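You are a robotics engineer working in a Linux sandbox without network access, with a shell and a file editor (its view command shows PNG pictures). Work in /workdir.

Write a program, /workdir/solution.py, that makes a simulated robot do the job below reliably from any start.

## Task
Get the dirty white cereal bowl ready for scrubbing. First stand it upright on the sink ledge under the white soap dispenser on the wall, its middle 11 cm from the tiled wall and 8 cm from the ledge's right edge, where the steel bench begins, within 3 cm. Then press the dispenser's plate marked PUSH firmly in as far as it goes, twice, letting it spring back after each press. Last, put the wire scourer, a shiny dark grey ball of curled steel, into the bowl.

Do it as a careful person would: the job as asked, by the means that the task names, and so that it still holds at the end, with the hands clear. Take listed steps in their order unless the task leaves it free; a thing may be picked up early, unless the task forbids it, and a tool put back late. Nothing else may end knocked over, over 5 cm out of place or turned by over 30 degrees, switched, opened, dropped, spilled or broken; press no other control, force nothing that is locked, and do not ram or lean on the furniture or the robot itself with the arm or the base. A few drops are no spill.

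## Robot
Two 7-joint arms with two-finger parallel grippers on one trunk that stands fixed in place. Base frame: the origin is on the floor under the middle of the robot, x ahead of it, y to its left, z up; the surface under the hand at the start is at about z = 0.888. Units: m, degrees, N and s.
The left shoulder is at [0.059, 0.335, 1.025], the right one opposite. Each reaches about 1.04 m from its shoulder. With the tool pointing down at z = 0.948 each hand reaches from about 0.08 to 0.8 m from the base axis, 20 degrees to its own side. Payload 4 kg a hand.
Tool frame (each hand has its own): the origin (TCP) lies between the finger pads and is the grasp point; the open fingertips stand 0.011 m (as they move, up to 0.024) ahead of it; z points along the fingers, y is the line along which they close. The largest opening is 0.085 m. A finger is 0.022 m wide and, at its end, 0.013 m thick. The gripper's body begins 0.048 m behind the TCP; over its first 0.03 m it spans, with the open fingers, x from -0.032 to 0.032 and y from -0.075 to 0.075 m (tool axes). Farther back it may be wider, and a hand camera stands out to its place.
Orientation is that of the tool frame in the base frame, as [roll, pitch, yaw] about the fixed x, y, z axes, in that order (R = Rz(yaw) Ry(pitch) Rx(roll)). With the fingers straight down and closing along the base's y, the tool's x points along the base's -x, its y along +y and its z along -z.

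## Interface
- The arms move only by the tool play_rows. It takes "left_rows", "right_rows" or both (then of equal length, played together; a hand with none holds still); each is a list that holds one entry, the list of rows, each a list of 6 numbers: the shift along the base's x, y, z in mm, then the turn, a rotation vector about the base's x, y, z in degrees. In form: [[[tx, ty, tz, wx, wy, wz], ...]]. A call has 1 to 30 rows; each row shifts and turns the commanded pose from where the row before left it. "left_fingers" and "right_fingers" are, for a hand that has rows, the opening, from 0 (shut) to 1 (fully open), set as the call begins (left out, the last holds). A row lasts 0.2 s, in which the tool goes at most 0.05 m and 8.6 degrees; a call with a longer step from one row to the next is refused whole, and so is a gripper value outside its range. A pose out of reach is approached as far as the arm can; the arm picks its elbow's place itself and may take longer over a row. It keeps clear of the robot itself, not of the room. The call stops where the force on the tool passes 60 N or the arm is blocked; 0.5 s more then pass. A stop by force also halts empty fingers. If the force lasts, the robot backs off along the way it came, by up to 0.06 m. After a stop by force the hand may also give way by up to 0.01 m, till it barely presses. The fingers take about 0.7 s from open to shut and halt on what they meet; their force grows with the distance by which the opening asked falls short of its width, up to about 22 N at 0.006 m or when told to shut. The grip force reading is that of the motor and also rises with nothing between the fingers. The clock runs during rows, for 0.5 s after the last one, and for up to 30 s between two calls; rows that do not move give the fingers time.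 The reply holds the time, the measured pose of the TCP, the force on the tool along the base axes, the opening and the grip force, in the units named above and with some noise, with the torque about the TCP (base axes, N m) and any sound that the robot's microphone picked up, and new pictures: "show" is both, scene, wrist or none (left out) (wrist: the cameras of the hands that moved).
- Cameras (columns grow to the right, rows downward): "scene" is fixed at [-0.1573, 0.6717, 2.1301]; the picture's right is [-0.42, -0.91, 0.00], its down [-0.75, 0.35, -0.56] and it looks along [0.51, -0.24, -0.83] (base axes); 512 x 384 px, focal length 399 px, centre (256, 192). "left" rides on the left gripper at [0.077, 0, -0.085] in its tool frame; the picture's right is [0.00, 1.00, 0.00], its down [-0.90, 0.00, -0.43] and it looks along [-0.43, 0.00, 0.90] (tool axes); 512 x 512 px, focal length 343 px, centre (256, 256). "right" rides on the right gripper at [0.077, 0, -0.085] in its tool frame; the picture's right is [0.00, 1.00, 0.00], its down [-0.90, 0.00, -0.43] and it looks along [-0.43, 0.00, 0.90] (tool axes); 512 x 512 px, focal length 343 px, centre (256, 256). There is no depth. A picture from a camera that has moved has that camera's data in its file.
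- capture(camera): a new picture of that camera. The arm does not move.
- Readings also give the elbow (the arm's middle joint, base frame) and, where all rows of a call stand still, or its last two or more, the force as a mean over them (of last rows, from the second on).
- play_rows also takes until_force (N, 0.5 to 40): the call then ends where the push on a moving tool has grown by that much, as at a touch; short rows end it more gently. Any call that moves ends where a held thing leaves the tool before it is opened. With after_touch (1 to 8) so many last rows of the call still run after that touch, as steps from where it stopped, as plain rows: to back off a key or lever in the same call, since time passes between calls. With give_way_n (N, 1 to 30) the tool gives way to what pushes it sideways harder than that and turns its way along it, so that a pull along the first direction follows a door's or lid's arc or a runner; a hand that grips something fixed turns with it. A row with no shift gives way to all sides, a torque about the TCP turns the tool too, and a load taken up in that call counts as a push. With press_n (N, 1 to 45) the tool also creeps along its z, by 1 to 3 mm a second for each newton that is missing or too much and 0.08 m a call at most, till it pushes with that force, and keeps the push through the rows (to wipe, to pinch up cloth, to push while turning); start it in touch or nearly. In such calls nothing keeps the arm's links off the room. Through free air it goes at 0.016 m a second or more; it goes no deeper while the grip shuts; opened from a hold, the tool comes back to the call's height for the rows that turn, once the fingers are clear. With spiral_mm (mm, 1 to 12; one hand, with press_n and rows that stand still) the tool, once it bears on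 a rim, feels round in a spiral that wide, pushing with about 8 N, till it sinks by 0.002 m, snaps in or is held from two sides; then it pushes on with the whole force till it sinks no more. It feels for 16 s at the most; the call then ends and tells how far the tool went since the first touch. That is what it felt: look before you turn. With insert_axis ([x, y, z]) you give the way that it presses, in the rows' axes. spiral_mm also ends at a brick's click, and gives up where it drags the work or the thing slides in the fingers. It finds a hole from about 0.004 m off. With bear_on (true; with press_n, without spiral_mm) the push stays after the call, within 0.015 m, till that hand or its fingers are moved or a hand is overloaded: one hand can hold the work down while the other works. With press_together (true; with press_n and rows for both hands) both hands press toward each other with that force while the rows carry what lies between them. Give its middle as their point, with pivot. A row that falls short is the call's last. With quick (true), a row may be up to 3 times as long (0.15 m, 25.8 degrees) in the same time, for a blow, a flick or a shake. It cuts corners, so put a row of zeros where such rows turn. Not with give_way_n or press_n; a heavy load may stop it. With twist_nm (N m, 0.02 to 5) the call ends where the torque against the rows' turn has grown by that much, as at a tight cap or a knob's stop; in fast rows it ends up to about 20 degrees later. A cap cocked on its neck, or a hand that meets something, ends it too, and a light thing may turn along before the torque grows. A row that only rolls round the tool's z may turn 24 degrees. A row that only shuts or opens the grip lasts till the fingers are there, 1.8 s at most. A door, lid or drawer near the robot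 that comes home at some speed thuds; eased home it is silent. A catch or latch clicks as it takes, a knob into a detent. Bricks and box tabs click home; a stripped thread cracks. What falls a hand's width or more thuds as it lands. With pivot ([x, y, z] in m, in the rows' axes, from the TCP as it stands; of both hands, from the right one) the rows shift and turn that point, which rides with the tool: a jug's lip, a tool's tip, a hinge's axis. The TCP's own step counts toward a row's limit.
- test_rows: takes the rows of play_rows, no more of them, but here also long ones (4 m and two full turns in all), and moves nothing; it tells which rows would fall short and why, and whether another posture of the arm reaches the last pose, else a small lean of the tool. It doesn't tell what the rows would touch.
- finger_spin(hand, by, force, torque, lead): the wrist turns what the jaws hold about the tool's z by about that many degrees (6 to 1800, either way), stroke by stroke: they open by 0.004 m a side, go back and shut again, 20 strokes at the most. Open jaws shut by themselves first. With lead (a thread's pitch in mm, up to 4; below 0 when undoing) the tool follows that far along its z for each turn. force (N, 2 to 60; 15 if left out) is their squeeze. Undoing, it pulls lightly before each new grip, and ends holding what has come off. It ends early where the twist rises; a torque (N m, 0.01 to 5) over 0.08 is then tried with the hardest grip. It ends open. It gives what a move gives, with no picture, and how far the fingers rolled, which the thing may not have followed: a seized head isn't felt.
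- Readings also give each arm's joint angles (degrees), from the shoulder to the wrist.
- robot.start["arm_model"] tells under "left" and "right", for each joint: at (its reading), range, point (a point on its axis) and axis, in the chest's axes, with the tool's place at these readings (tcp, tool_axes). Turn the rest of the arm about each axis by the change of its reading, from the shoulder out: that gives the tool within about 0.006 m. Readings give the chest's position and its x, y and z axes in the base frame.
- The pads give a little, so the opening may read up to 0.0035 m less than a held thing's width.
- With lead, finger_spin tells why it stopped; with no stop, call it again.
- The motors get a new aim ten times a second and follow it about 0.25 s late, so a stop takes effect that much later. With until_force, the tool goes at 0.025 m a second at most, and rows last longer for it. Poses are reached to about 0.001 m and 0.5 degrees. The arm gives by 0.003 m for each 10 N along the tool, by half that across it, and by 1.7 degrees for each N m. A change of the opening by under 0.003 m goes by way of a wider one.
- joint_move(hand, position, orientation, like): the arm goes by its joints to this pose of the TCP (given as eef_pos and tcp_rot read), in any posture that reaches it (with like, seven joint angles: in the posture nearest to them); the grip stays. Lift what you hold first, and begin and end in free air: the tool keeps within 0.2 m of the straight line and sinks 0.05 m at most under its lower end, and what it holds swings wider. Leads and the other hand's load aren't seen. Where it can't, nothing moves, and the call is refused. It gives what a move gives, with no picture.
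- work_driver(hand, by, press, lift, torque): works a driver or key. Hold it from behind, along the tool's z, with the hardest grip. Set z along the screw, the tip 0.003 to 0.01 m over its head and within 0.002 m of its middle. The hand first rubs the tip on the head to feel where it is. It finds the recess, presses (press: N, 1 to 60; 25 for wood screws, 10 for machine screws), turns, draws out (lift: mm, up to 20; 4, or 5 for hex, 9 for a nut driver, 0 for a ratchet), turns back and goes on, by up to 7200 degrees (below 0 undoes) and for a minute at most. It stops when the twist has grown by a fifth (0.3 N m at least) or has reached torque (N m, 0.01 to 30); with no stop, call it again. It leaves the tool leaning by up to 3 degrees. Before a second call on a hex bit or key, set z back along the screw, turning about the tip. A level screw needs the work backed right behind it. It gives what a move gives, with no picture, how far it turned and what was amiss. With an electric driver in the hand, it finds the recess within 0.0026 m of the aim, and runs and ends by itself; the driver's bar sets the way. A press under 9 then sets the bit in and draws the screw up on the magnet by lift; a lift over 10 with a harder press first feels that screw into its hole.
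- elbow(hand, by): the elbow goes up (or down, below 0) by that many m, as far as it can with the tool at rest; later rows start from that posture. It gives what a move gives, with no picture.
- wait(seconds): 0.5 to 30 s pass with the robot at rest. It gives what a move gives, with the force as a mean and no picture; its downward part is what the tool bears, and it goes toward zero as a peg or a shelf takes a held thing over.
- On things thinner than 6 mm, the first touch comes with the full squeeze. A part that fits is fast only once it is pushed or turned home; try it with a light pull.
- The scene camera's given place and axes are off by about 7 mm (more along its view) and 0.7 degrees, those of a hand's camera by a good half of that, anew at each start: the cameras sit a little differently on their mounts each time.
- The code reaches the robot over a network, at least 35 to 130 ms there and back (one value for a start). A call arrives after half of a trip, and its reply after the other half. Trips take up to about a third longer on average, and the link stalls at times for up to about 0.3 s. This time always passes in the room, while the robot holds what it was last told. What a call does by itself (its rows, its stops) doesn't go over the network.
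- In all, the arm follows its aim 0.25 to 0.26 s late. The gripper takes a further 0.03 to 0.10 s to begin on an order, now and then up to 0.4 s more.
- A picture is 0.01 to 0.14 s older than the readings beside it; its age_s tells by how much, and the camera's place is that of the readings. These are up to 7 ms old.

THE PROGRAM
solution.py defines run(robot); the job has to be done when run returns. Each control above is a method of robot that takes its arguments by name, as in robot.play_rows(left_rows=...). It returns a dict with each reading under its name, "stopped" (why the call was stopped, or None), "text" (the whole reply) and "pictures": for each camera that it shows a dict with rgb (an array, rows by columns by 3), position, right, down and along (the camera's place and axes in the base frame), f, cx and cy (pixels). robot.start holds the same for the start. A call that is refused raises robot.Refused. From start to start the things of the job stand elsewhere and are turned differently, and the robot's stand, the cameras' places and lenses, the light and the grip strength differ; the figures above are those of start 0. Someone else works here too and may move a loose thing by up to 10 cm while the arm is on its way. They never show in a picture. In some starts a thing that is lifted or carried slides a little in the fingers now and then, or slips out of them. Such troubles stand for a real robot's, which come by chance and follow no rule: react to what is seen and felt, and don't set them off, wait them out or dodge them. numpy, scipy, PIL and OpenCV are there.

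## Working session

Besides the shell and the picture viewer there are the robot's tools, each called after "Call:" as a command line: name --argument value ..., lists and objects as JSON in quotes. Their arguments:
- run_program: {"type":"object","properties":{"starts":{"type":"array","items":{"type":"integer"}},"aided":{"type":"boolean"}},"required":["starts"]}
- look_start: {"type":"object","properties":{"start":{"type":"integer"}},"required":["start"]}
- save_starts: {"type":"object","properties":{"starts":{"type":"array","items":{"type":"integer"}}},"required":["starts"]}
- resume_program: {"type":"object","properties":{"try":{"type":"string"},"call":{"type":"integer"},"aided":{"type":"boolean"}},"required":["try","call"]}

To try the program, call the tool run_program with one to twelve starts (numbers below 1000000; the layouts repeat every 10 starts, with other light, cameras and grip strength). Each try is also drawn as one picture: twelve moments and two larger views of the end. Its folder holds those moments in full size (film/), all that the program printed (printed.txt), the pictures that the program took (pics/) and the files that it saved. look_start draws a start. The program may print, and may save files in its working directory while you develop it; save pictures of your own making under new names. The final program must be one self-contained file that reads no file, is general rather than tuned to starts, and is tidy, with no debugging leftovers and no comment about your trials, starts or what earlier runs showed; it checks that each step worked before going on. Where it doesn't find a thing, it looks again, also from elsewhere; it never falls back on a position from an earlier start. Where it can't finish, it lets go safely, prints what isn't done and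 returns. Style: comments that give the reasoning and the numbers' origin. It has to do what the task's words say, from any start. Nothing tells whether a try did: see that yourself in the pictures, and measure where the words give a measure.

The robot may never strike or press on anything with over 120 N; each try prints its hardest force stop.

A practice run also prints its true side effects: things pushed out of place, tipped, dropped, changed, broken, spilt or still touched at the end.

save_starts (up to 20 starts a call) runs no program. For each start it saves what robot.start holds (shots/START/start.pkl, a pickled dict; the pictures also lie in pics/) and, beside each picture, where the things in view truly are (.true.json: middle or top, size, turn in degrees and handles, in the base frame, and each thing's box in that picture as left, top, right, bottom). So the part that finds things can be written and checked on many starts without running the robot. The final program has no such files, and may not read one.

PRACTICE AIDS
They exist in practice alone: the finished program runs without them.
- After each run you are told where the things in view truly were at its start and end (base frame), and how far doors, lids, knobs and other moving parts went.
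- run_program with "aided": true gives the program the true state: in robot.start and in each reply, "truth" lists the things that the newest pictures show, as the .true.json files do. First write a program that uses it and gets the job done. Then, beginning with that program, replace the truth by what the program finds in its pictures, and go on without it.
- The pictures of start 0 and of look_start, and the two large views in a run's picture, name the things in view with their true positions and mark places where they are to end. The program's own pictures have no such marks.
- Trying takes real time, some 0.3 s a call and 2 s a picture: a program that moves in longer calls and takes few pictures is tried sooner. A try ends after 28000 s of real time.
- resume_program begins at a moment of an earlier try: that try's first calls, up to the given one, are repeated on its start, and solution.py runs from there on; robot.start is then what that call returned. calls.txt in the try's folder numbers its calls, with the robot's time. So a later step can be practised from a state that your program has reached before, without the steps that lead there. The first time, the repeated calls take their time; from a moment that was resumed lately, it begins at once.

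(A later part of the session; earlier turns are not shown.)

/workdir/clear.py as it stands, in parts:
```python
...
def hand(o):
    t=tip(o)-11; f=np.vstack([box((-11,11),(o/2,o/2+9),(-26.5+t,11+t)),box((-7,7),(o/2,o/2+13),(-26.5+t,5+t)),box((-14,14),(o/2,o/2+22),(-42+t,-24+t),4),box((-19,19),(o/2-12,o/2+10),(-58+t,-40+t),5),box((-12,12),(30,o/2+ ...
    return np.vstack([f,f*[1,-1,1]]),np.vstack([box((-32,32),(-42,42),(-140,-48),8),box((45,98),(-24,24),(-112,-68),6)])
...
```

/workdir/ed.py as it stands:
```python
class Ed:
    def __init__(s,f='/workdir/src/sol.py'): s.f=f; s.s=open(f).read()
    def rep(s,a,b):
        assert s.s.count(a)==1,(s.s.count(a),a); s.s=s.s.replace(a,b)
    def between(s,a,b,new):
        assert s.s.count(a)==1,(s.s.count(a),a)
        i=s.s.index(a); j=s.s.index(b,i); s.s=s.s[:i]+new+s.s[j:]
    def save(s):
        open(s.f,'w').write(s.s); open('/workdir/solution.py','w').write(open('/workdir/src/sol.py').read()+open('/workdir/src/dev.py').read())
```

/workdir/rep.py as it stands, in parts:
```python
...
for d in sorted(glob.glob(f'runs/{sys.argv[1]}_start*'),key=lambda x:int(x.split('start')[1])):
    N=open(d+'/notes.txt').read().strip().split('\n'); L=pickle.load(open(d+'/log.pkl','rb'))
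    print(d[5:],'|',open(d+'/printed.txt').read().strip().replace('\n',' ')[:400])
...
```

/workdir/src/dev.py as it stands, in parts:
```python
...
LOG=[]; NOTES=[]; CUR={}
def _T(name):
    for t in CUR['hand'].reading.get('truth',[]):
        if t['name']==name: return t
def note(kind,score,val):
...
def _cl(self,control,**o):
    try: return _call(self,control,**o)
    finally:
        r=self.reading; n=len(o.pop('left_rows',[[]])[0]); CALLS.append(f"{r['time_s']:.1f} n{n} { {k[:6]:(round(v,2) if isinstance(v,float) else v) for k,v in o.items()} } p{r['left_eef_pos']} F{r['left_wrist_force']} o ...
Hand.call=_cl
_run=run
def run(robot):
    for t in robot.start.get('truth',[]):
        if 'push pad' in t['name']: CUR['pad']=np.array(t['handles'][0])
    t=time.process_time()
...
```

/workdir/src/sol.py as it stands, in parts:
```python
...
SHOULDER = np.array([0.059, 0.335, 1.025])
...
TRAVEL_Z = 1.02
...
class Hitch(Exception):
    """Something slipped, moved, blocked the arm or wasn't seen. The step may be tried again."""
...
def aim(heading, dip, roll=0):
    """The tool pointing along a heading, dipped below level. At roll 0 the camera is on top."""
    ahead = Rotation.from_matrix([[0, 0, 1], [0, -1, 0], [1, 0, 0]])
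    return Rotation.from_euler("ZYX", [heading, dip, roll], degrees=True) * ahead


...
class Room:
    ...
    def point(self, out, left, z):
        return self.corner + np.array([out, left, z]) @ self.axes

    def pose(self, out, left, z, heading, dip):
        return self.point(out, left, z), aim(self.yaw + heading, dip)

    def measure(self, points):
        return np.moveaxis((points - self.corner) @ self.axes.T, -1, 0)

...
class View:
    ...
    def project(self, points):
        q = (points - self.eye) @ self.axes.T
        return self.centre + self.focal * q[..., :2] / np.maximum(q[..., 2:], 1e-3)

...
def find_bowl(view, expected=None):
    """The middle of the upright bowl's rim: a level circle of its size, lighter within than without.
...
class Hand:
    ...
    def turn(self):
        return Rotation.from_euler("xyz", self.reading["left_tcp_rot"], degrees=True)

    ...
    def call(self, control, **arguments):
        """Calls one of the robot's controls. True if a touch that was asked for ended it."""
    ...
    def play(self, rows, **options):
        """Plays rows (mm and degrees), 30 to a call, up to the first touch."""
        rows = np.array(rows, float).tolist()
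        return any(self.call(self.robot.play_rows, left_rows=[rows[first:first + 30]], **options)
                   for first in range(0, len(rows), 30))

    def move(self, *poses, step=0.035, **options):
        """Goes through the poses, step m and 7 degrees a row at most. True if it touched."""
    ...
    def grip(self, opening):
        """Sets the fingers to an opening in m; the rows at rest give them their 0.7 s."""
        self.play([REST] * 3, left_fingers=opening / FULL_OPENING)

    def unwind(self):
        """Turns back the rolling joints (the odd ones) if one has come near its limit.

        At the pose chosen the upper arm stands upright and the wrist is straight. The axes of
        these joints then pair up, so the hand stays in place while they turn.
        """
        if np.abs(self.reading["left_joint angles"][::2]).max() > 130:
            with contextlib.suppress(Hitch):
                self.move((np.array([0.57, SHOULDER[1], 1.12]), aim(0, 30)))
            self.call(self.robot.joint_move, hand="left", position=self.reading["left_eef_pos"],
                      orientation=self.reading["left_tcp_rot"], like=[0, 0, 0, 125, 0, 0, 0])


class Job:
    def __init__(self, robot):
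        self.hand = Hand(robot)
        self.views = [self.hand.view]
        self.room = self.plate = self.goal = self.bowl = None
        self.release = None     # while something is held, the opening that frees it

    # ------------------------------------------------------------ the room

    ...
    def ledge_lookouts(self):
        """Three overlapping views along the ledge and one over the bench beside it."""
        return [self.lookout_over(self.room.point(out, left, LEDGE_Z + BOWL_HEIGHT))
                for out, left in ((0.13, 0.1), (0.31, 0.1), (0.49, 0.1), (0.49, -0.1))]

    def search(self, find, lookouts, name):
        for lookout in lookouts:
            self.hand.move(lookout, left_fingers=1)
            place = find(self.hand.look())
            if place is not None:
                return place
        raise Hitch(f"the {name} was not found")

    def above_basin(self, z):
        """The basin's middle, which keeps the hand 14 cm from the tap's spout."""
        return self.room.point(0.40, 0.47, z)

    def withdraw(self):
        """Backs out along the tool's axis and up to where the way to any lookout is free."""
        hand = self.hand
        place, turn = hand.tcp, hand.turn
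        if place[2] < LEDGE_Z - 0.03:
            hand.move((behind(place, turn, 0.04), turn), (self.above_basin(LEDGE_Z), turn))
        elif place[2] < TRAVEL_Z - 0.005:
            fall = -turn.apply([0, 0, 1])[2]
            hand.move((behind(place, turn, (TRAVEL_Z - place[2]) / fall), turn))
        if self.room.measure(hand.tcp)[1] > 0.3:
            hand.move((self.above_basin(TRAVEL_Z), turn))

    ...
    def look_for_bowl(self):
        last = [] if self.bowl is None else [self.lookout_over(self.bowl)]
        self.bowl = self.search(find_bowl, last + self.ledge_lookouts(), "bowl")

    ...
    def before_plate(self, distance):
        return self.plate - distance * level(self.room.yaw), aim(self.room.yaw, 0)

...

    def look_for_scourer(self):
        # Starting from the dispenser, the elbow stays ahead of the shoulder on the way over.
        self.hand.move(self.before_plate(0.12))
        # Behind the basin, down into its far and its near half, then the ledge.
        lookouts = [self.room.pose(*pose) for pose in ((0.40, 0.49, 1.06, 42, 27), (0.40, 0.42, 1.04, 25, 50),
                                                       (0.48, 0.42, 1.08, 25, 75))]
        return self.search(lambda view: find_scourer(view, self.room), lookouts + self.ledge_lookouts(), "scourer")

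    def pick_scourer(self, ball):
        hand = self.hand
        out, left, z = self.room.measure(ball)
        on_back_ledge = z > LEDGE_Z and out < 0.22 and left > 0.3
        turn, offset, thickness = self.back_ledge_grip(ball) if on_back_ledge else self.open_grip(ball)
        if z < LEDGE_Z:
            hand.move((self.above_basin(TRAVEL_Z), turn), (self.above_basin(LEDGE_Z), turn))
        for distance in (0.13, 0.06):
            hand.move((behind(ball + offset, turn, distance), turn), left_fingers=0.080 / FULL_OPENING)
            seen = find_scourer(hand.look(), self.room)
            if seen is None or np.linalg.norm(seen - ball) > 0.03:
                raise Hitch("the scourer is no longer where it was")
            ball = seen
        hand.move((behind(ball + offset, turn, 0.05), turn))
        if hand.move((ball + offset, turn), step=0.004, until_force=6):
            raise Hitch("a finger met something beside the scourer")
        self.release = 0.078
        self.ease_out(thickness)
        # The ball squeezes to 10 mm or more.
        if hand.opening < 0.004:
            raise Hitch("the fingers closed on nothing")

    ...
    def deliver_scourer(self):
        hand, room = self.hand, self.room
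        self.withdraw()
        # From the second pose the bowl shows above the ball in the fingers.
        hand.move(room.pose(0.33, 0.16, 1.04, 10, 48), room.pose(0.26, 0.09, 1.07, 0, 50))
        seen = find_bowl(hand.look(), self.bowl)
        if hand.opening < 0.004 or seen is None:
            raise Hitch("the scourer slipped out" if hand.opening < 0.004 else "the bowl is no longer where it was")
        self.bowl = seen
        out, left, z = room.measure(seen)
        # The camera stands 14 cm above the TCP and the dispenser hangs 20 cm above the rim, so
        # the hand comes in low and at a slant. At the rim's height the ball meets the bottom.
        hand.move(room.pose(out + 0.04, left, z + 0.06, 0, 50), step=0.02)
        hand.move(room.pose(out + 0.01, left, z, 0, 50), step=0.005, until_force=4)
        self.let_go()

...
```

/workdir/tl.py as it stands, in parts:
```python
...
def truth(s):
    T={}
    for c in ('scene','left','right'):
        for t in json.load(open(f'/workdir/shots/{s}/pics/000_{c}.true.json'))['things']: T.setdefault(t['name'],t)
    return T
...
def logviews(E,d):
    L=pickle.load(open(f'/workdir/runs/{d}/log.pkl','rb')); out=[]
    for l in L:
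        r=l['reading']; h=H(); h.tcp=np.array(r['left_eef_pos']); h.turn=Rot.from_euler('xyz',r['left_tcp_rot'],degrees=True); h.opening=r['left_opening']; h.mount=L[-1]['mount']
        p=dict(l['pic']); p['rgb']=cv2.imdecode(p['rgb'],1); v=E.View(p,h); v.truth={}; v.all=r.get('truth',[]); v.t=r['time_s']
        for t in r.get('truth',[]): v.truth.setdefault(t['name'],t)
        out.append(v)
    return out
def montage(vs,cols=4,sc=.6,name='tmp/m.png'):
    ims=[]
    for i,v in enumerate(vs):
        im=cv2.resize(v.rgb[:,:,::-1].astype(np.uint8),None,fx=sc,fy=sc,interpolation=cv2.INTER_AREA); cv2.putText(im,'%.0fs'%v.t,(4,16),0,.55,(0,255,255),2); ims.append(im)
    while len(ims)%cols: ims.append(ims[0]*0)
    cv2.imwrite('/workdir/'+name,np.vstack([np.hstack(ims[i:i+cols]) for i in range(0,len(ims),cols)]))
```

```bash
cd /workdir && python - <<'E'
from ed import Ed
e=Ed()
e.rep('''            self.hand.move(lookout, left_fingers=1)
''','''            self.hand.move(lookout, left_fingers=0 if self.release else 1)
''')
e.rep('''self.search(find_bowl, last + self.ledge_lookouts(), "bowl")''','''self.search(lambda view: find_bowl(view, self.bowl), last + self.ledge_lookouts(), "bowl")''')
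e.between('        # From the second pose the bowl shows above','        # The camera stands 14 cm above','''        hand.move(room.pose(0.33, 0.16, 1.04, 10, 48))
        self.look_for_bowl()
        if hand.opening < 0.004:
            raise Hitch("the scourer slipped out")
        out, left, z = room.measure(self.bowl)
''')
e.save()
s=open('src/dev.py').read()
s=s.replace('''    finally:
        pickle.dump(LOG''','''    finally:
        if 'pad' in CUR:
            off=CUR['pad']-[0.796,0.36,1.17]; tr=robot.capture(camera='scene').get('truth',[]); o=[]
            for n,k,c in [('scouring pad','lo',[0.811,0.972,0.894]),('scouring pad','up',[0.831,0.993,0.919]),('microfibre cloth','cl',[0.69,1.102,0.902]),('wad of empty wrappers','wad',[0.82,1.071,0.912]),('empty descaler sachet','sach',[0.814,1.101,0.962])]:
                d=[np.linalg.norm(np.array(t['centre'])-c-off)*1000 for t in tr if t['name']==n]; o.append(k+('%.0f'%min(d) if d else '?'))
            print(' '.join(o),end=' ')
        pickle.dump(LOG''')
open('src/dev.py','w').write(s); Ed().save()
E
```

```text
(no output)
```

Call:
run_program --starts '[30,32,34,35,36,37]' --aided true

```text
start 30: the program ran to its end; ended at 197 s after 88 calls; force stops 0; side effects: none; picture: runs/015_start30/film.png
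truly, at the start (base frame, m): cereal bowl middle [0.38, 0.395, 0.914], turned -90.0 degrees; sink ledge top [0.54, 0.395, 0.88], turned -90.0 degrees; dish soap dispenser push pad middle [0.802, 0.36, 1.172], slid to -0.0 (shut 0.0, open 0.012); wire scourer middle [0.77, 1.032, 0.905]; dish brush middle [0.528, -0.33, 0.908], turned 86.0 degrees; teaspoon middle [0.48, -0.435, 0.895], turned -88.0 degrees; ramekin middle [0.595, -0.1, 0.935], turned -90.0 degrees; sponge middle [0.69, -0.25, 0.904]; spoon middle [0.48, 0.02, 0.897], turned -86.0 degrees; dinner plate middle [0.71, -0.48, 0.9], turned -90.0 degrees; top drawer middle [0.354, -0.542, 0.732], slid to 0.0 (shut 0.0, open 0.42)
truly, at the end (base frame, m): cereal bowl middle [0.79, 0.373, 0.914], turned -60.0 degrees; sink ledge top [0.54, 0.395, 0.88], turned -90.0 degrees; dish soap dispenser push pad middle [0.802, 0.36, 1.172], slid to -0.0 (shut 0.0, open 0.012); wire scourer middle [0.787, 0.365, 0.911]; tap lever middle [0.75, 0.688, 0.979], turned to 0.0 degrees (shut 0.0, open 38.0); tap spout middle [0.729, 0.77, 1.199], turned to 0.0 degrees (shut -55.0, open 55.0); dish brush middle [0.528, -0.33, 0.908], turned 86.0 degrees; teaspoon middle [0.48, -0.435, 0.895], turned -88.0 degrees; tap heat knob middle [0.808, 0.714, 0.946], turned to -0.0 degrees (shut 0.0, open 60.0); cream cleaner bottle middle [0.811, 0.904, 1.028], turned -18.0 degrees; spray bottle middle [0.826, 0.628, 0.998], turned -80.0 degrees; cream cleaner flip lid middle [0.799, 0.936, 1.166], turned to 150.0 degrees (shut 0.0, open 165.0); spray head middle [0.83, 0.607, 1.023], turned -80.0 degrees; ramekin middle [0.595, -0.1, 0.935], turned -90.0 degrees; spray trigger middle [0.834, 0.583, 1.112], turned to -0.0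 degrees (shut 0.0, open 20.0); sponge middle [0.69, -0.25, 0.904]
truly, parts that move: dish soap dispenser push pad slides from 0 (shut) to 12 (open) mm: -0 at the start, -0 to 12 on the way, -0 at the end; top drawer slides from 0 (shut) to 420 (open) mm: 0 at the start, 0 to 0 on the way, 0 at the end; spray trigger turns from 0 (shut) to 20 (open) degrees: -0 at the start, -0 to -0 on the way, -0 at the end; tap spout turns from -55 (shut) to 55 (open) degrees: 0 at the start, 0 to 0 on the way, 0 at the end; tap lever turns from 0 (shut) to 38 (open) degrees: 0 at the start, 0 to 0 on the way, 0 at the end; tap heat knob turns from 0 (shut) to 60 (open) degrees: -0 at the start, -0 to -0 on the way, -0 at the end; cream cleaner flip lid turns from 0 (shut) to 165 (open) degrees: 150 at the start, 150 to 150 on the way, 150 at the end
Hitch: the scourer is not in the bowl.
Hitch: the scourer was not found.
Hitch: the arm fell short of a pose.
Stopped: the arm fell short of a pose. Not done: the scourer into the bowl; the last check of the bowl's place.
lo? up? cl? wad? sach? cpu 34 sim 197.1

start 32: the program ran to its end; ended at 356 s after 156 calls; force stops 0; side effects: none; picture: runs/015_start32/film.png
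truly, at the start (base frame, m): cereal bowl middle [0.355, 0.273, 0.914], turned 179.0 degrees; sink ledge top [0.59, 0.295, 0.88], turned -90.0 degrees; dish soap dispenser push pad middle [0.852, 0.26, 1.172], slid to -0.0 (shut 0.0, open 0.012); wire scourer middle [0.82, 0.932, 0.905]; dish brush middle [0.578, -0.43, 0.908], turned 86.0 degrees; teaspoon middle [0.53, -0.535, 0.895], turned -88.0 degrees; spoon middle [0.53, -0.08, 0.897], turned -86.0 degrees; ramekin middle [0.645, -0.2, 0.935], turned -90.0 degrees; sponge middle [0.74, -0.35, 0.904]
truly, at the end (base frame, m): cereal bowl middle [0.839, 0.265, 0.914], turned -145.0 degrees; sink ledge top [0.59, 0.295, 0.88], turned -90.0 degrees; dish soap dispenser push pad middle [0.852, 0.26, 1.172], slid to -0.0 (shut 0.0, open 0.012); wire scourer middle [0.837, 0.253, 0.912]; dish brush middle [0.578, -0.43, 0.908], turned 86.0 degrees; mug middle [0.645, 0.06, 0.959], turned 60.0 degrees; teaspoon middle [0.53, -0.535, 0.895], turned -88.0 degrees; spoon middle [0.53, -0.08, 0.897], turned -86.0 degrees; ramekin middle [0.645, -0.2, 0.935], turned -90.0 degrees; sponge middle [0.74, -0.35, 0.904]; dish rack middle [0.725, -0.06, 0.951], turned -90.0 degrees
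truly, parts that move: dish soap dispenser push pad slides from 0 (shut) to 12 (open) mm: -0 at the start, -0 to 12 on the way, -0 at the end; spray trigger turns from 0 (shut) to 20 (open) degrees: -0 at the start, -0 to -0 on the way, -0 at the end; tap spout turns from -55 (shut) to 55 (open) degrees: 0 at the start, 0 to 0 on the way, 0 at the end; tap lever turns from 0 (shut) to 38 (open) degrees: 0 at the start, 0 to 0 on the way, 0 at the end; tap heat knob turns from 0 (shut) to 60 (open) degrees: -0 at the start, -0 to -0 on the way, -0 at the end; cream cleaner flip lid turns from 0 (shut) to 165 (open) degrees: 150 at the start, 150 to 150 on the way, 150 at the end
Hitch: the bowl is no longer where it was.
Hitch: the scourer is not in the bowl.
Hitch: the scourer was not found.
Hitch: the scourer was not found.
Hitch: the scourer was not found.
Hitch: the scourer was not found.
Hitch: the scourer was not found.
Stopped: 6 attempts failed. Not done: the scourer into the bowl; the last check of the bowl's place.
lo? up? cl? wad? sach? cpu 94 sim 353.4

start 34: the program ran to its end; ended at 212 s after 94 calls; force stops 0; side effects: none; picture: runs/015_start34/film.png
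truly, at the start (base frame, m): cereal bowl middle [0.371, 0.345, 0.914], turned -90.0 degrees; sink ledge top [0.54, 0.345, 0.88], turned -90.0 degrees; dish soap dispenser push pad middle [0.802, 0.31, 1.172], slid to -0.0 (shut 0.0, open 0.012); wire scourer middle [0.77, 0.982, 0.905]; dish brush middle [0.528, -0.38, 0.908], turned 86.0 degrees; teaspoon middle [0.48, -0.485, 0.895], turned -88.0 degrees; ramekin middle [0.595, -0.15, 0.935], turned -90.0 degrees; spoon middle [0.48, -0.03, 0.897], turned -86.0 degrees; sponge middle [0.69, -0.3, 0.904]
truly, at the end (base frame, m): cereal bowl middle [0.79, 0.322, 0.914], turned -40.0 degrees; sink ledge top [0.54, 0.345, 0.88], turned -90.0 degrees; dish soap dispenser push pad middle [0.802, 0.31, 1.172], slid to -0.0 (shut 0.0, open 0.012); wire scourer middle [0.785, 0.313, 0.911]; dish brush middle [0.528, -0.38, 0.908], turned 86.0 degrees; teaspoon middle [0.48, -0.485, 0.895], turned -88.0 degrees; tap spout middle [0.729, 0.72, 1.199], turned to 0.0 degrees (shut -55.0, open 55.0); tap lever middle [0.75, 0.638, 0.979], turned to 0.0 degrees (shut 0.0, open 38.0); ramekin middle [0.595, -0.15, 0.935], turned -90.0 degrees; spoon middle [0.48, -0.03, 0.897], turned -86.0 degrees; tap heat knob middle [0.808, 0.664, 0.946], turned to -0.0 degrees (shut 0.0, open 60.0); sponge middle [0.69, -0.3, 0.904]; spray head middle [0.83, 0.557, 1.023], turned -80.0 degrees; spray bottle middle [0.826, 0.578, 0.998], turned -80.0 degrees; spray trigger middle [0.834, 0.533, 1.112], turned to -0.0 degrees (shut 0.0, open 20.0); cream cleaner bottle middle [0.811, 0.854, 1.028], turned -18.0 degrees
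truly, parts that move: dish soap dispenser push pad slides from 0 (shut) to 12 (open) mm: -0 at the start, -0 to 12 on the way, -0 at the end; spray trigger turns from 0 (shut) to 20 (open) degrees: -0 at the start, -0 to -0 on the way, -0 at the end; tap spout turns from -55 (shut) to 55 (open) degrees: 0 at the start, 0 to 0 on the way, 0 at the end; tap lever turns from 0 (shut) to 38 (open) degrees: 0 at the start, 0 to 0 on the way, 0 at the end; tap heat knob turns from 0 (shut) to 60 (open) degrees: -0 at the start, -0 to -0 on the way, -0 at the end; cream cleaner flip lid turns from 0 (shut) to 165 (open) degrees: 150 at the start, 150 to 150 on the way, 150 at the end
Hitch: the scourer is not in the bowl.
Hitch: the scourer was not found.
Hitch: the arm fell short of a pose.
Stopped: the arm fell short of a pose. Not done: the scourer into the bowl; the last check of the bowl's place.
lo? up? cl? wad? sach? cpu 38 sim 212.1

start 35: the program ran to its end; ended at 206 s after 94 calls; force stops 0; side effects: none; picture: runs/015_start35/film.png
truly, at the start (base frame, m): cereal bowl middle [0.4, 0.345, 0.914], turned -90.0 degrees; sink ledge top [0.59, 0.345, 0.88], turned -90.0 degrees; dish soap dispenser push pad middle [0.852, 0.31, 1.172], slid to -0.0 (shut 0.0, open 0.012); wire scourer middle [0.82, 0.982, 0.905]; dish brush middle [0.578, -0.38, 0.908], turned 86.0 degrees; teaspoon middle [0.53, -0.485, 0.895], turned -88.0 degrees; ramekin middle [0.645, -0.15, 0.935], turned -90.0 degrees; spoon middle [0.53, -0.03, 0.897], turned -86.0 degrees; sponge middle [0.74, -0.3, 0.904]
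truly, at the end (base frame, m): cereal bowl middle [0.841, 0.321, 0.914], turned -49.0 degrees; sink ledge top [0.59, 0.345, 0.88], turned -90.0 degrees; dish soap dispenser push pad middle [0.852, 0.31, 1.172], slid to -0.0 (shut 0.0, open 0.012); wire scourer middle [0.837, 0.313, 0.911]; dish brush middle [0.578, -0.38, 0.908], turned 86.0 degrees; tap spout middle [0.779, 0.72, 1.199], turned to 0.0 degrees (shut -55.0, open 55.0); tap lever middle [0.8, 0.638, 0.979], turned to 0.0 degrees (shut 0.0, open 38.0); teaspoon middle [0.53, -0.485, 0.895], turned -88.0 degrees; ramekin middle [0.645, -0.15, 0.935], turned -90.0 degrees; tap heat knob middle [0.858, 0.664, 0.946], turned to -0.0 degrees (shut 0.0, open 60.0); spoon middle [0.53, -0.03, 0.897], turned -86.0 degrees; spray head middle [0.88, 0.557, 1.023], turned -80.0 degrees; spray bottle middle [0.876, 0.578, 0.998], turned -80.0 degrees; spray trigger middle [0.884, 0.533, 1.112], turned to -0.0 degrees (shut 0.0, open 20.0); cream cleaner bottle middle [0.861, 0.854, 1.028], turned -18.0 degrees; sponge middle [0.74, -0.3, 0.904]
truly, parts that move: dish soap dispenser push pad slides from 0 (shut) to 12 (open) mm: -0 at the start, -0 to 12 on the way, -0 at the end; spray trigger turns from 0 (shut) to 20 (open) degrees: -0 at the start, -0 to -0 on the way, -0 at the end; tap spout turns from -55 (shut) to 55 (open) degrees: 0 at the start, 0 to 0 on the way, 0 at the end; tap lever turns from 0 (shut) to 38 (open) degrees: 0 at the start, 0 to 0 on the way, 0 at the end; tap heat knob turns from 0 (shut) to 60 (open) degrees: -0 at the start, -0 to -0 on the way, -0 at the end; cream cleaner flip lid turns from 0 (shut) to 165 (open) degrees: 150 at the start, 150 to 150 on the way, 150 at the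 end
Hitch: the scourer is not in the bowl.
Hitch: the scourer was not found.
Hitch: the arm fell short of a pose.
Stopped: the arm fell short of a pose. Not done: the scourer into the bowl; the last check of the bowl's place.
lo? up? cl? wad? sach? cpu 40 sim 205.8

start 36: the program ran to its end; ended at 146 s after 72 calls; force stops 0; side effects: none; picture: runs/015_start36/film.png
truly, at the start (base frame, m): cereal bowl middle [0.437, 0.345, 0.914], turned 178.0 degrees; dish soap dispenser push pad middle [0.802, 0.31, 1.172], slid to -0.0 (shut 0.0, open 0.012); wire scourer middle [0.77, 0.982, 0.905]; dish brush middle [0.528, -0.38, 0.908], turned 86.0 degrees; teaspoon middle [0.48, -0.485, 0.895], turned -88.0 degrees; ramekin middle [0.595, -0.15, 0.935], turned -90.0 degrees; spoon middle [0.48, -0.03, 0.897], turned -86.0 degrees; sponge middle [0.69, -0.3, 0.904]
truly, at the end (base frame, m): cereal bowl middle [0.793, 0.322, 0.914], turned -153.0 degrees; sink ledge top [0.54, 0.345, 0.88], turned -90.0 degrees; dish soap dispenser push pad middle [0.802, 0.31, 1.172], slid to -0.0 (shut 0.0, open 0.012); wire scourer middle [0.791, 0.334, 0.912]; dish brush middle [0.528, -0.38, 0.908], turned 86.0 degrees; teaspoon middle [0.48, -0.485, 0.895], turned -88.0 degrees; mug middle [0.595, 0.11, 0.959], turned 60.0 degrees; ramekin middle [0.595, -0.15, 0.935], turned -90.0 degrees; spray trigger middle [0.834, 0.533, 1.112], turned to -0.0 degrees (shut 0.0, open 20.0); spray head middle [0.83, 0.557, 1.023], turned -80.0 degrees; spoon middle [0.48, -0.03, 0.897], turned -86.0 degrees; sponge middle [0.69, -0.3, 0.904]; tap lever middle [0.75, 0.638, 0.979], turned to 0.0 degrees (shut 0.0, open 38.0); spray bottle middle [0.826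, 0.578, 0.998], turned -80.0 degrees; tap spout middle [0.729, 0.72, 1.199], turned to 0.0 degrees (shut -55.0, open 55.0); dish rack middle [0.675, -0.01, 0.951], turned -90.0 degrees
truly, parts that move: dish soap dispenser push pad slides from 0 (shut) to 12 (open) mm: -0 at the start, -0 to 12 on the way, -0 at the end; spray trigger turns from 0 (shut) to 20 (open) degrees: -0 at the start, -0 to -0 on the way, -0 at the end; tap spout turns from -55 (shut) to 55 (open) degrees: 0 at the start, 0 to 0 on the way, 0 at the end; tap lever turns from 0 (shut) to 38 (open) degrees: 0 at the start, 0 to 0 on the way, 0 at the end; tap heat knob turns from 0 (shut) to 60 (open) degrees: -0 at the start, -0 to -0 on the way, -0 at the end; cream cleaner flip lid turns from 0 (shut) to 165 (open) degrees: 150 at the start, 150 to 150 on the way, 150 at the end
Done.
lo? up? cl? wad? sach? cpu 23 sim 145.6

start 37: the program ran to its end; ended at 262 s after 118 calls; force stops 0; side effects: none; picture: runs/015_start37/film.png
truly, at the start (base frame, m): cereal bowl middle [0.545, 0.345, 0.914], turned -90.0 degrees; sink ledge top [0.54, 0.345, 0.88], turned -90.0 degrees; dish soap dispenser push pad middle [0.802, 0.31, 1.172], slid to -0.0 (shut 0.0, open 0.012); wire scourer middle [0.77, 0.982, 0.905]; dish brush middle [0.528, -0.38, 0.908], turned 86.0 degrees; teaspoon middle [0.48, -0.485, 0.895], turned -88.0 degrees; ramekin middle [0.595, -0.15, 0.935], turned -90.0 degrees; spoon middle [0.48, -0.03, 0.897], turned -86.0 degrees; sponge middle [0.69, -0.3, 0.904]
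truly, at the end (base frame, m): cereal bowl middle [0.79, 0.323, 0.914], turned -91.0 degrees; dish soap dispenser push pad middle [0.802, 0.31, 1.172], slid to -0.0 (shut 0.0, open 0.012); wire scourer middle [0.787, 0.311, 0.912]; dish brush middle [0.528, -0.38, 0.908], turned 86.0 degrees; teaspoon middle [0.48, -0.485, 0.895], turned -88.0 degrees; tap spout middle [0.729, 0.72, 1.199], turned to 0.0 degrees (shut -55.0, open 55.0); tap lever middle [0.75, 0.638, 0.979], turned to 0.0 degrees (shut 0.0, open 38.0); ramekin middle [0.595, -0.15, 0.935], turned -90.0 degrees; spoon middle [0.48, -0.03, 0.897], turned -86.0 degrees; tap heat knob middle [0.808, 0.664, 0.946], turned to -0.0 degrees (shut 0.0, open 60.0); sponge middle [0.69, -0.3, 0.904]; spray head middle [0.83, 0.557, 1.023], turned -80.0 degrees; spray bottle middle [0.826, 0.578, 0.998], turned -80.0 degrees; spray trigger middle [0.834, 0.533, 1.112], turned to -0.0 degrees (shut 0.0, open 20.0); cream cleaner bottle middle [0.811, 0.854, 1.028], turned -18.0 degrees; cream cleaner flip lid middle [0.799, 0.886, 1.166], turned to 150.0 degrees (shut 0.0, open 165.0)
truly, parts that move: dish soap dispenser push pad slides from 0 (shut) to 12 (open) mm: -0 at the start, -0 to 12 on the way, -0 at the end; spray trigger turns from 0 (shut) to 20 (open) degrees: -0 at the start, -0 to -0 on the way, -0 at the end; tap spout turns from -55 (shut) to 55 (open) degrees: 0 at the start, 0 to 0 on the way, 0 at the end; tap lever turns from 0 (shut) to 38 (open) degrees: 0 at the start, 0 to 0 on the way, 0 at the end; tap heat knob turns from 0 (shut) to 60 (open) degrees: -0 at the start, -0 to -0 on the way, -0 at the end; cream cleaner flip lid turns from 0 (shut) to 165 (open) degrees: 150 at the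 start, 150 to 150 on the way, 150 at the end
Hitch: the bowl is no longer where it was.
Hitch: the scourer is not in the bowl.
Hitch: the scourer was not found.
Hitch: the scourer was not found.
Hitch: the arm fell short of a pose.
Stopped: the arm fell short of a pose. Not done: the scourer into the bowl; the last check of the bowl's place.
lo? up? cl? wad? sach? cpu 52 sim 261.8
```

```bash
cd /workdir && cat > tmp/a.py <<'E'
import sys; sys.path.insert(0,'/workdir')
from tl import *; import sol
ims=[]
for d in sorted(glob.glob('runs/015_*')):
    vs=logviews(sol,d[5:]); k=[i for i,v in enumerate(vs) if v.opening<.02][0]; ims+=[vs[k],vs[k+1]]
    N=open(d+'/notes.txt').read().split('\n'); print(d[9:],'; '.join(n.replace(', ',',') for n in N if n and ('press' in n or ('scourer' in n and float(n.split('s ')[0])<vs[k+1].t+1) or abs(float(n.split('s ')[0])-vs[k].t)<1)))
montage(ims,6,.62)
E
python tmp/a.py; tail -22 runs/015_start30/moves.txt | grep -v show | cut -c1-150
```

```text
start30 72s press 29.92 [0.0097,5.8945,0.005]; 90s press 29.82 [0.01,6.5997,0.0057]; 98s scourer 0.95 e[1,0,0]; 105s scourer 0.92 e[-6,1,0]; 108s scourer 0.89 e[-5,-1,0]; 137s bowl 0.78 e[0,-1,0]; 149s scourer 0.34 e[-27,-8,-6]
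start32 81s press 27.92 [0.0106,6.3008,0.0065]; 99s press 31.13 [0.0096,6.1043,0.0054]; 107s scourer 0.92 e[-4,-6,0]; 113s scourer 0.92 e[-3,0,0]; 116s scourer 0.83 e[-4,-2,0]; 141s bowl 0.73 e[-3,-2,-1]; 152s scourer 0.37 e[-242,337,-286]
start34 73s press 29.70 [0.0103,6.0973,0.0068]; 90s press 27.60 [0.0102,6.1969,0.0061]; 98s scourer 0.94 e[-4,-1,0]; 104s scourer 0.92 e[-6,0,0]; 109s scourer 0.87 e[-5,-1,0]; 136s bowl 0.79 e[-3,1,2]; 148s scourer 0.34 e[-213,295,-286]
start35 74s press 32.30 [0.01,5.9,0.006]; 92s press 31.90 [0.0094,7.0,0.0046]; 100s scourer 0.94 e[2,4,0]; 106s scourer 0.92 e[-8,2,0]; 110s scourer 0.88 e[-7,0,0]; 134s bowl 0.83 e[2,1,-2]; 146s scourer 0.33 e[-28,-6,-5]
start36 72s press 28.30 [0.0096,6.8,0.0062]; 88s press 25.30 [0.0094,5.7,0.0046]; 96s scourer 0.91 e[-2,-1,0]; 101s scourer 0.90 e[-3,3,0]; 105s scourer 0.88 e[-3,-1,0]; 129s bowl 0.72 e[-1,-1,-4]; 140s scourer 0.90 e[2,0,-7]
start37 81s press 30.10 [0.01,5.9,0.006]; 99s press 28.50 [0.0102,7.2,0.007]; 107s scourer 0.94 e[2,1,0]; 112s scourer 0.92 e[-4,2,0]; 116s scourer 0.84 e[-5,0,0]; 141s bowl 0.85 e[1,0,-3]; 152s scourer 0.30 e[-27,-10,-6]
145.3 n3 {'left_f': 0.92} p[0.7794, 0.371, 0.9481] F[-0.4, -0.5, -0.7] op0.0786 q[11, 39, 26, 85, -48, 24, 42] 
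147.3 n3 {} p[0.7201, 0.3705, 1.0201] F[0.4, -0.5, -0.7] op0.0786 q[17, 28, 33, 92, -42, 29, 38] 
148.6 n4 {'left_f': 1} p[0.6208, 0.3687, 1.116] F[0.1, 0.0, -0.3] op0.0853 q[31, 7, 42, 105, -25, 27, 27] 
155.9 n7 {} p[0.6752, 0.3593, 1.1745] F[0.2, -0.2, 0.2] op0.0853 q[-34, 21, -37, 126, -2, -53, 14] 
159.2 n14 {'left_f': 1} p[0.4982, 0.7773, 1.0593] F[0.9, 0.5, 0.0] op0.0853 q[-62, 19, -17, 117, 3, -19, 4] 
163.4 n5 {'left_f': 1} p[0.4973, 0.7059, 1.0394] F[-0.3, -0.2, -0.1] op0.0853 q[-84, 22, -48, 102, 13, 24, 8] 
167.2 n4 {'left_f': 1} p[0.4181, 0.705, 1.0795] F[-0.3, 0.5, -0.5] op0.0853 q[-76, 23, -40, 79, 12, 68, 12] 
173.0 n11 {'left_f': 1} p[0.6011, 0.3878, 1.1175] F[0.8, 0.0, -0.2] op0.0853 q[-56, 9, -53, 104, 6, 26, 2] 
178.0 n5 {'left_f': 1} p[0.4568, 0.3853, 1.1478] F[0.4, 0.5, -0.2] op0.0853 q[-70, -16, -39, 107, -31, 57, 39] 
182.1 n4 {'left_f': 1} p[0.3448, 0.3853, 1.1776] F[0.6, 0.3, -0.1] op0.0853 q[-72, -19, -33, 96, -20, 87, 37] 
186.3 n6 {'left_f': 1} p[0.3468, 0.1842, 1.1782] F[0.3, -1.2, 0.1] op0.0853 q[-71, -34, -50, 91, -32, 95, 15] 
192.7 n11 {} p[0.6745, 0.3581, 1.1746] F[-0.4, -0.4, 0.0] op0.0853 q[-133, -42, -96, 126, -153, 68, 122] 
196.3 n14 {'left_f': 1} p[0.503, 0.7618, 1.0606] F[0.0, -0.3, 0.2] op0.0853 q[-175, -50, -89, 118, -121, 62, 96] 
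197.1 n2 {} p[0.5011, 0.759, 1.051] F[0.5, -0.2, 0.0] op0.0853 q[-176, -51, -88, 119, -123, 64, 96] 
```

View /workdir/tmp/m.png

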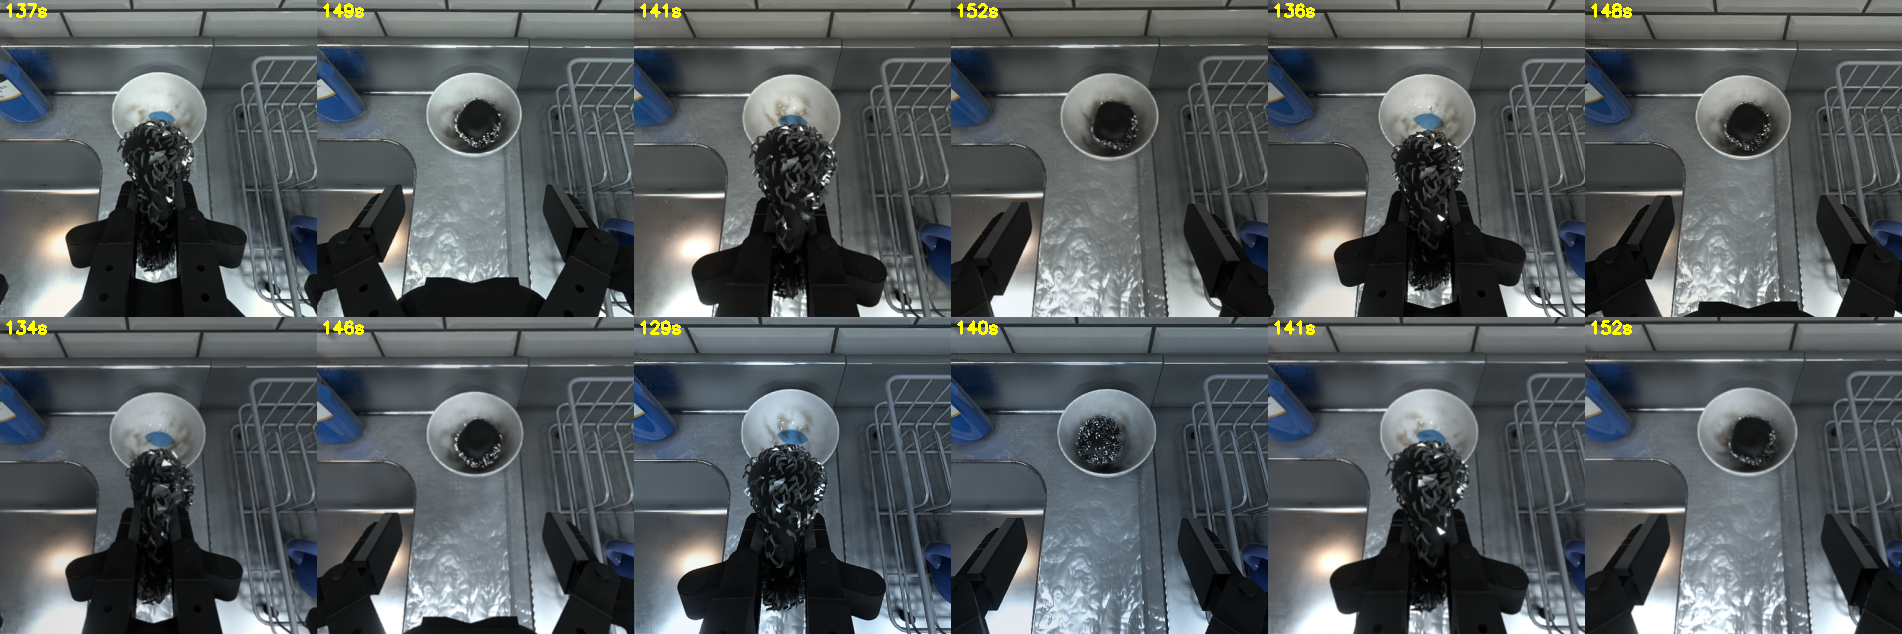

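```bash
cd /workdir
cat ds.py | head -40; cat > tmp/a.py <<'E'
import sys; sys.path.insert(0,'/workdir')
from tl import *; import sol
rows=[]
for d in('015_start30','015_start32','015_start35'):
    vs=logviews(sol,d); k=[i for i,v in enumerate(vs) if v.opening<.02][0]; row=[]
    S=np.array(vs[k+1].truth['wire scourer']['centre']); S0=[np.array(v.truth['wire scourer']['centre']) for v in vs if 'wire scourer' in v.truth and v.truth['wire scourer']['centre'][1]>.8][0]
    plug=S0+[-.143,-.087,-.3]
    for v,p in((vs[k+1],S),(vs[k+6],S),(vs[k+2],plug),(vs[k+3],plug),(vs[k-3],S0)):
        c=v.project(p); r=v.focal*.038/((p-v.eye)@v.axes[2]); z=50/r
        M=np.array([[z,0,110-z*c[0]],[0,z,110-z*c[1]]]); im=cv2.warpAffine(v.rgb[:,:,::-1].astype(np.uint8),M,(220,220),flags=cv2.INTER_CUBIC); cv2.circle(im,(110,110),50,(0,255,255),1); cv2.putText(im,'r%.0f'%r,(3,15),0,.5,(0,255,255),1); row.append(im)
    rows.append(np.hstack(row))
cv2.imwrite('tmp/m.png',np.vstack(rows))
E
python tmp/a.py && echo ok
```

```text
from tl import *
import eyes as E,geo
out=[];cal={}
for d in sorted(glob.glob('runs/00[4-9]_start*')):
    s=int(d.split('start')[1]); T=truth(s); ball=np.array(T['wire scourer']['centre'])
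    if s not in cal:
        v0=startview(E,s); v0.tcp=v0.eye-v0.turn.apply([.077,0,-.085]); sh,_=E.camera_shift([v0]); cal[s]=(sh,v0.turn.inv().apply(v0.axes),v0.turn.inv().apply(v0.eye-v0.tcp))
    sh,ax,off=cal[s]
    for f in sorted(glob.glob(d+'/pics/*left.png')):
        c=geo.load(f); v=E.View(c,None,None,None)
        R=Rot.align_vectors(v.axes,ax)[0]; v.turn=R; v.tcp=v.eye-R.apply(off); v.eye+=R.apply(sh)
        q=R.inv().apply(ball-v.tcp)
        if q[2]<0.035 and np.linalg.norm(q)<.1: break
        if np.linalg.norm(q[:2])<.1 and q[2]<.5: out.append((f,s,v,ball,q))
print(len(out)); 
for f,s,v,b,q in out: print(f[5:],q.round(3),end='; ')
pickle.dump(out,open('tmp/ds.pkl','wb'))
ok
```

View /workdir/tmp/m.png

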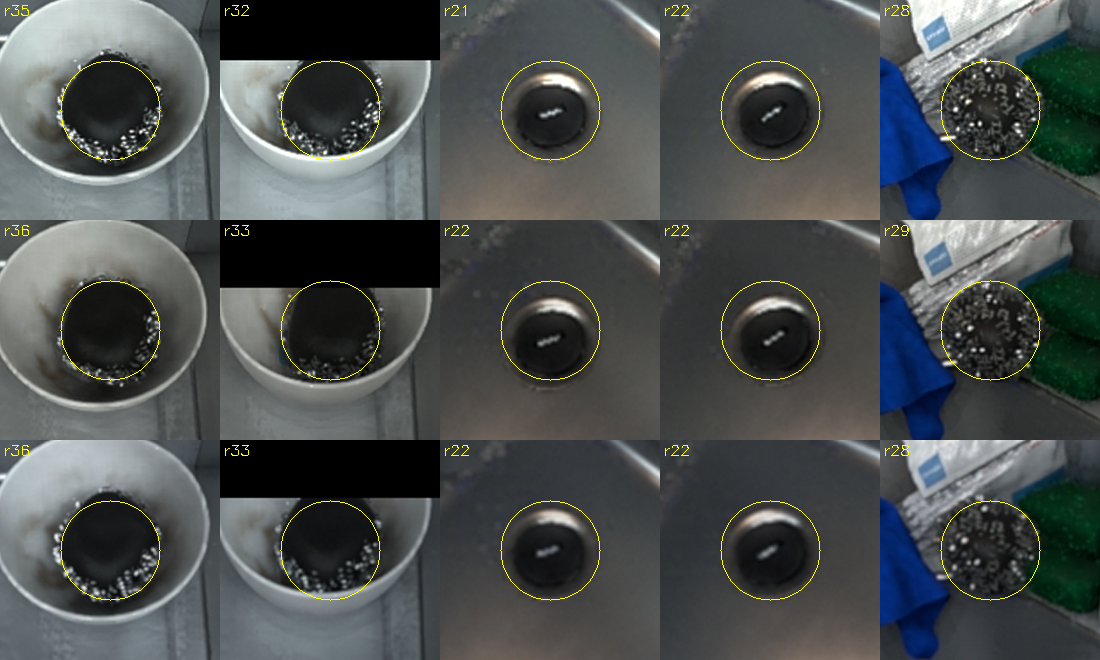

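```bash
cd /workdir && python - <<'E'
from ed import Ed
e=Ed()
e.between('    def unwind(self):','class Job:','''    def unwind(self):
        """Turns back the four rolling joints if they have wound up, before one meets its limit.

        At the pose chosen the upper arm stands upright and the wrist is straight. The axes of
        these joints then pair up, so the hand stays in place while they turn.
        """
        if np.any(np.abs(self.reading["left_joint angles"][::2]) > [60, 60, 130, 130]):
            with contextlib.suppress(Hitch):
                self.move((np.array([0.57, SHOULDER[1], 1.12]), aim(0, 30)))
            self.call(self.robot.elbow, hand="left", by=0.3)
            self.call(self.robot.joint_move, hand="left", position=self.reading["left_eef_pos"],
                      orientation=self.reading["left_tcp_rot"], like=[0, 0, 0, 125, 0, 0, 0])


''')
e.rep('''        if self.room.measure(hand.tcp)[1] > 0.3:
            hand.move((self.above_basin(TRAVEL_Z), turn))''','''        out, left, z = self.room.measure(hand.tcp)
        if left > 0.3 and (out < 0.35 or z < TRAVEL_Z - 0.02):
            hand.move((self.above_basin(TRAVEL_Z), turn))''')
e.between('    def look_for_scourer(self):','    def pick_scourer','''    def look_for_scourer(self):
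        def find(view):
            return find_scourer(view, self.room)

        # Starting from the dispenser, the elbow stays ahead of the shoulder on the way over.
        self.hand.move(self.before_plate(0.12))
        # Behind the basin, then down into its far and its near half.
        lookouts = [self.room.pose(*pose) for pose in
                    ((0.40, 0.49, 1.06, 42, 27), (0.40, 0.42, 1.04, 25, 50), (0.48, 0.42, 1.08, 25, 75))]
        with contextlib.suppress(Hitch):
            return self.search(find, lookouts, "scourer")
        self.hand.unwind()
        return self.search(find, self.ledge_lookouts(), "scourer")

''')
e.save()
s=open('src/dev.py').read()
i=s.index("        if 'pad' in CUR:"); j=s.index('        pickle.dump(LOG')
open('src/dev.py','w').write(s[:i]+s[j:])
E
cat > src/drop.py <<'E'

# ---- dev: drop the scourer on purpose, once
DROPS={0.38:('A',None),0.348:('B',(0.27,0.62,1.02,40,34,-76)),0.355:('C',(0.40,0.47,1.02,40,34,-76)),0.356:('D',(0.36,0.25,1.035,20,44,-20)),0.371:('E',(0.33,0.13,1.04,10,48,0)),0.4:('F',(0.28,0.085,1.118,0,45,0)),0.437:('G',(0.21,0.085,1.06,0,48,0)),0.545:('H',(0.38,0.36,1.03,30,40,-40))}
_deliver=Job.deliver_scourer; _find=find_scourer
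def _dl(self):
    if 'dropped' in CUR: return _deliver(self)
    CUR['dropped']=1; h=self.hand; x=[t for t in h.robot.start['truth'] if t['name']=='cereal bowl'][0]['centre'][0]
    k,p=DROPS.get(round(x,3),('A',None))
    if p:
        if k!='B': self.withdraw()
        h.move((self.room.point(*p[:3]),aim(self.room.yaw+p[3],*p[4:])))
    h.grip(.08)
    if k in 'ABC': h.play([np.r_[-h.turn.apply([0,0,30]),0,0,0]]*2)
    h.grip(0); raise Hitch('dropped at '+k)
Job.deliver_scourer=_dl
def find_scourer(view,room):
    b=_find(view,room); t=_T('wire scourer')
    if t and 'dropped' in CUR:
        c=np.array(t['centre']); px=view.project(c)
        if 'told' not in CUR: CUR['told']=1; print('lies at',np.round(room.measure(c),3))
        if CHEAT and (b is None or np.linalg.norm(b-c)>.03) and (px>40).all() and px[0]<470 and px[1]<330: print('(truth)',end=' '); return c
    return b
E
(cat src/sol.py src/dev.py; echo CHEAT=1; cat src/drop.py) > solution.py
```

```text
(no output)
```

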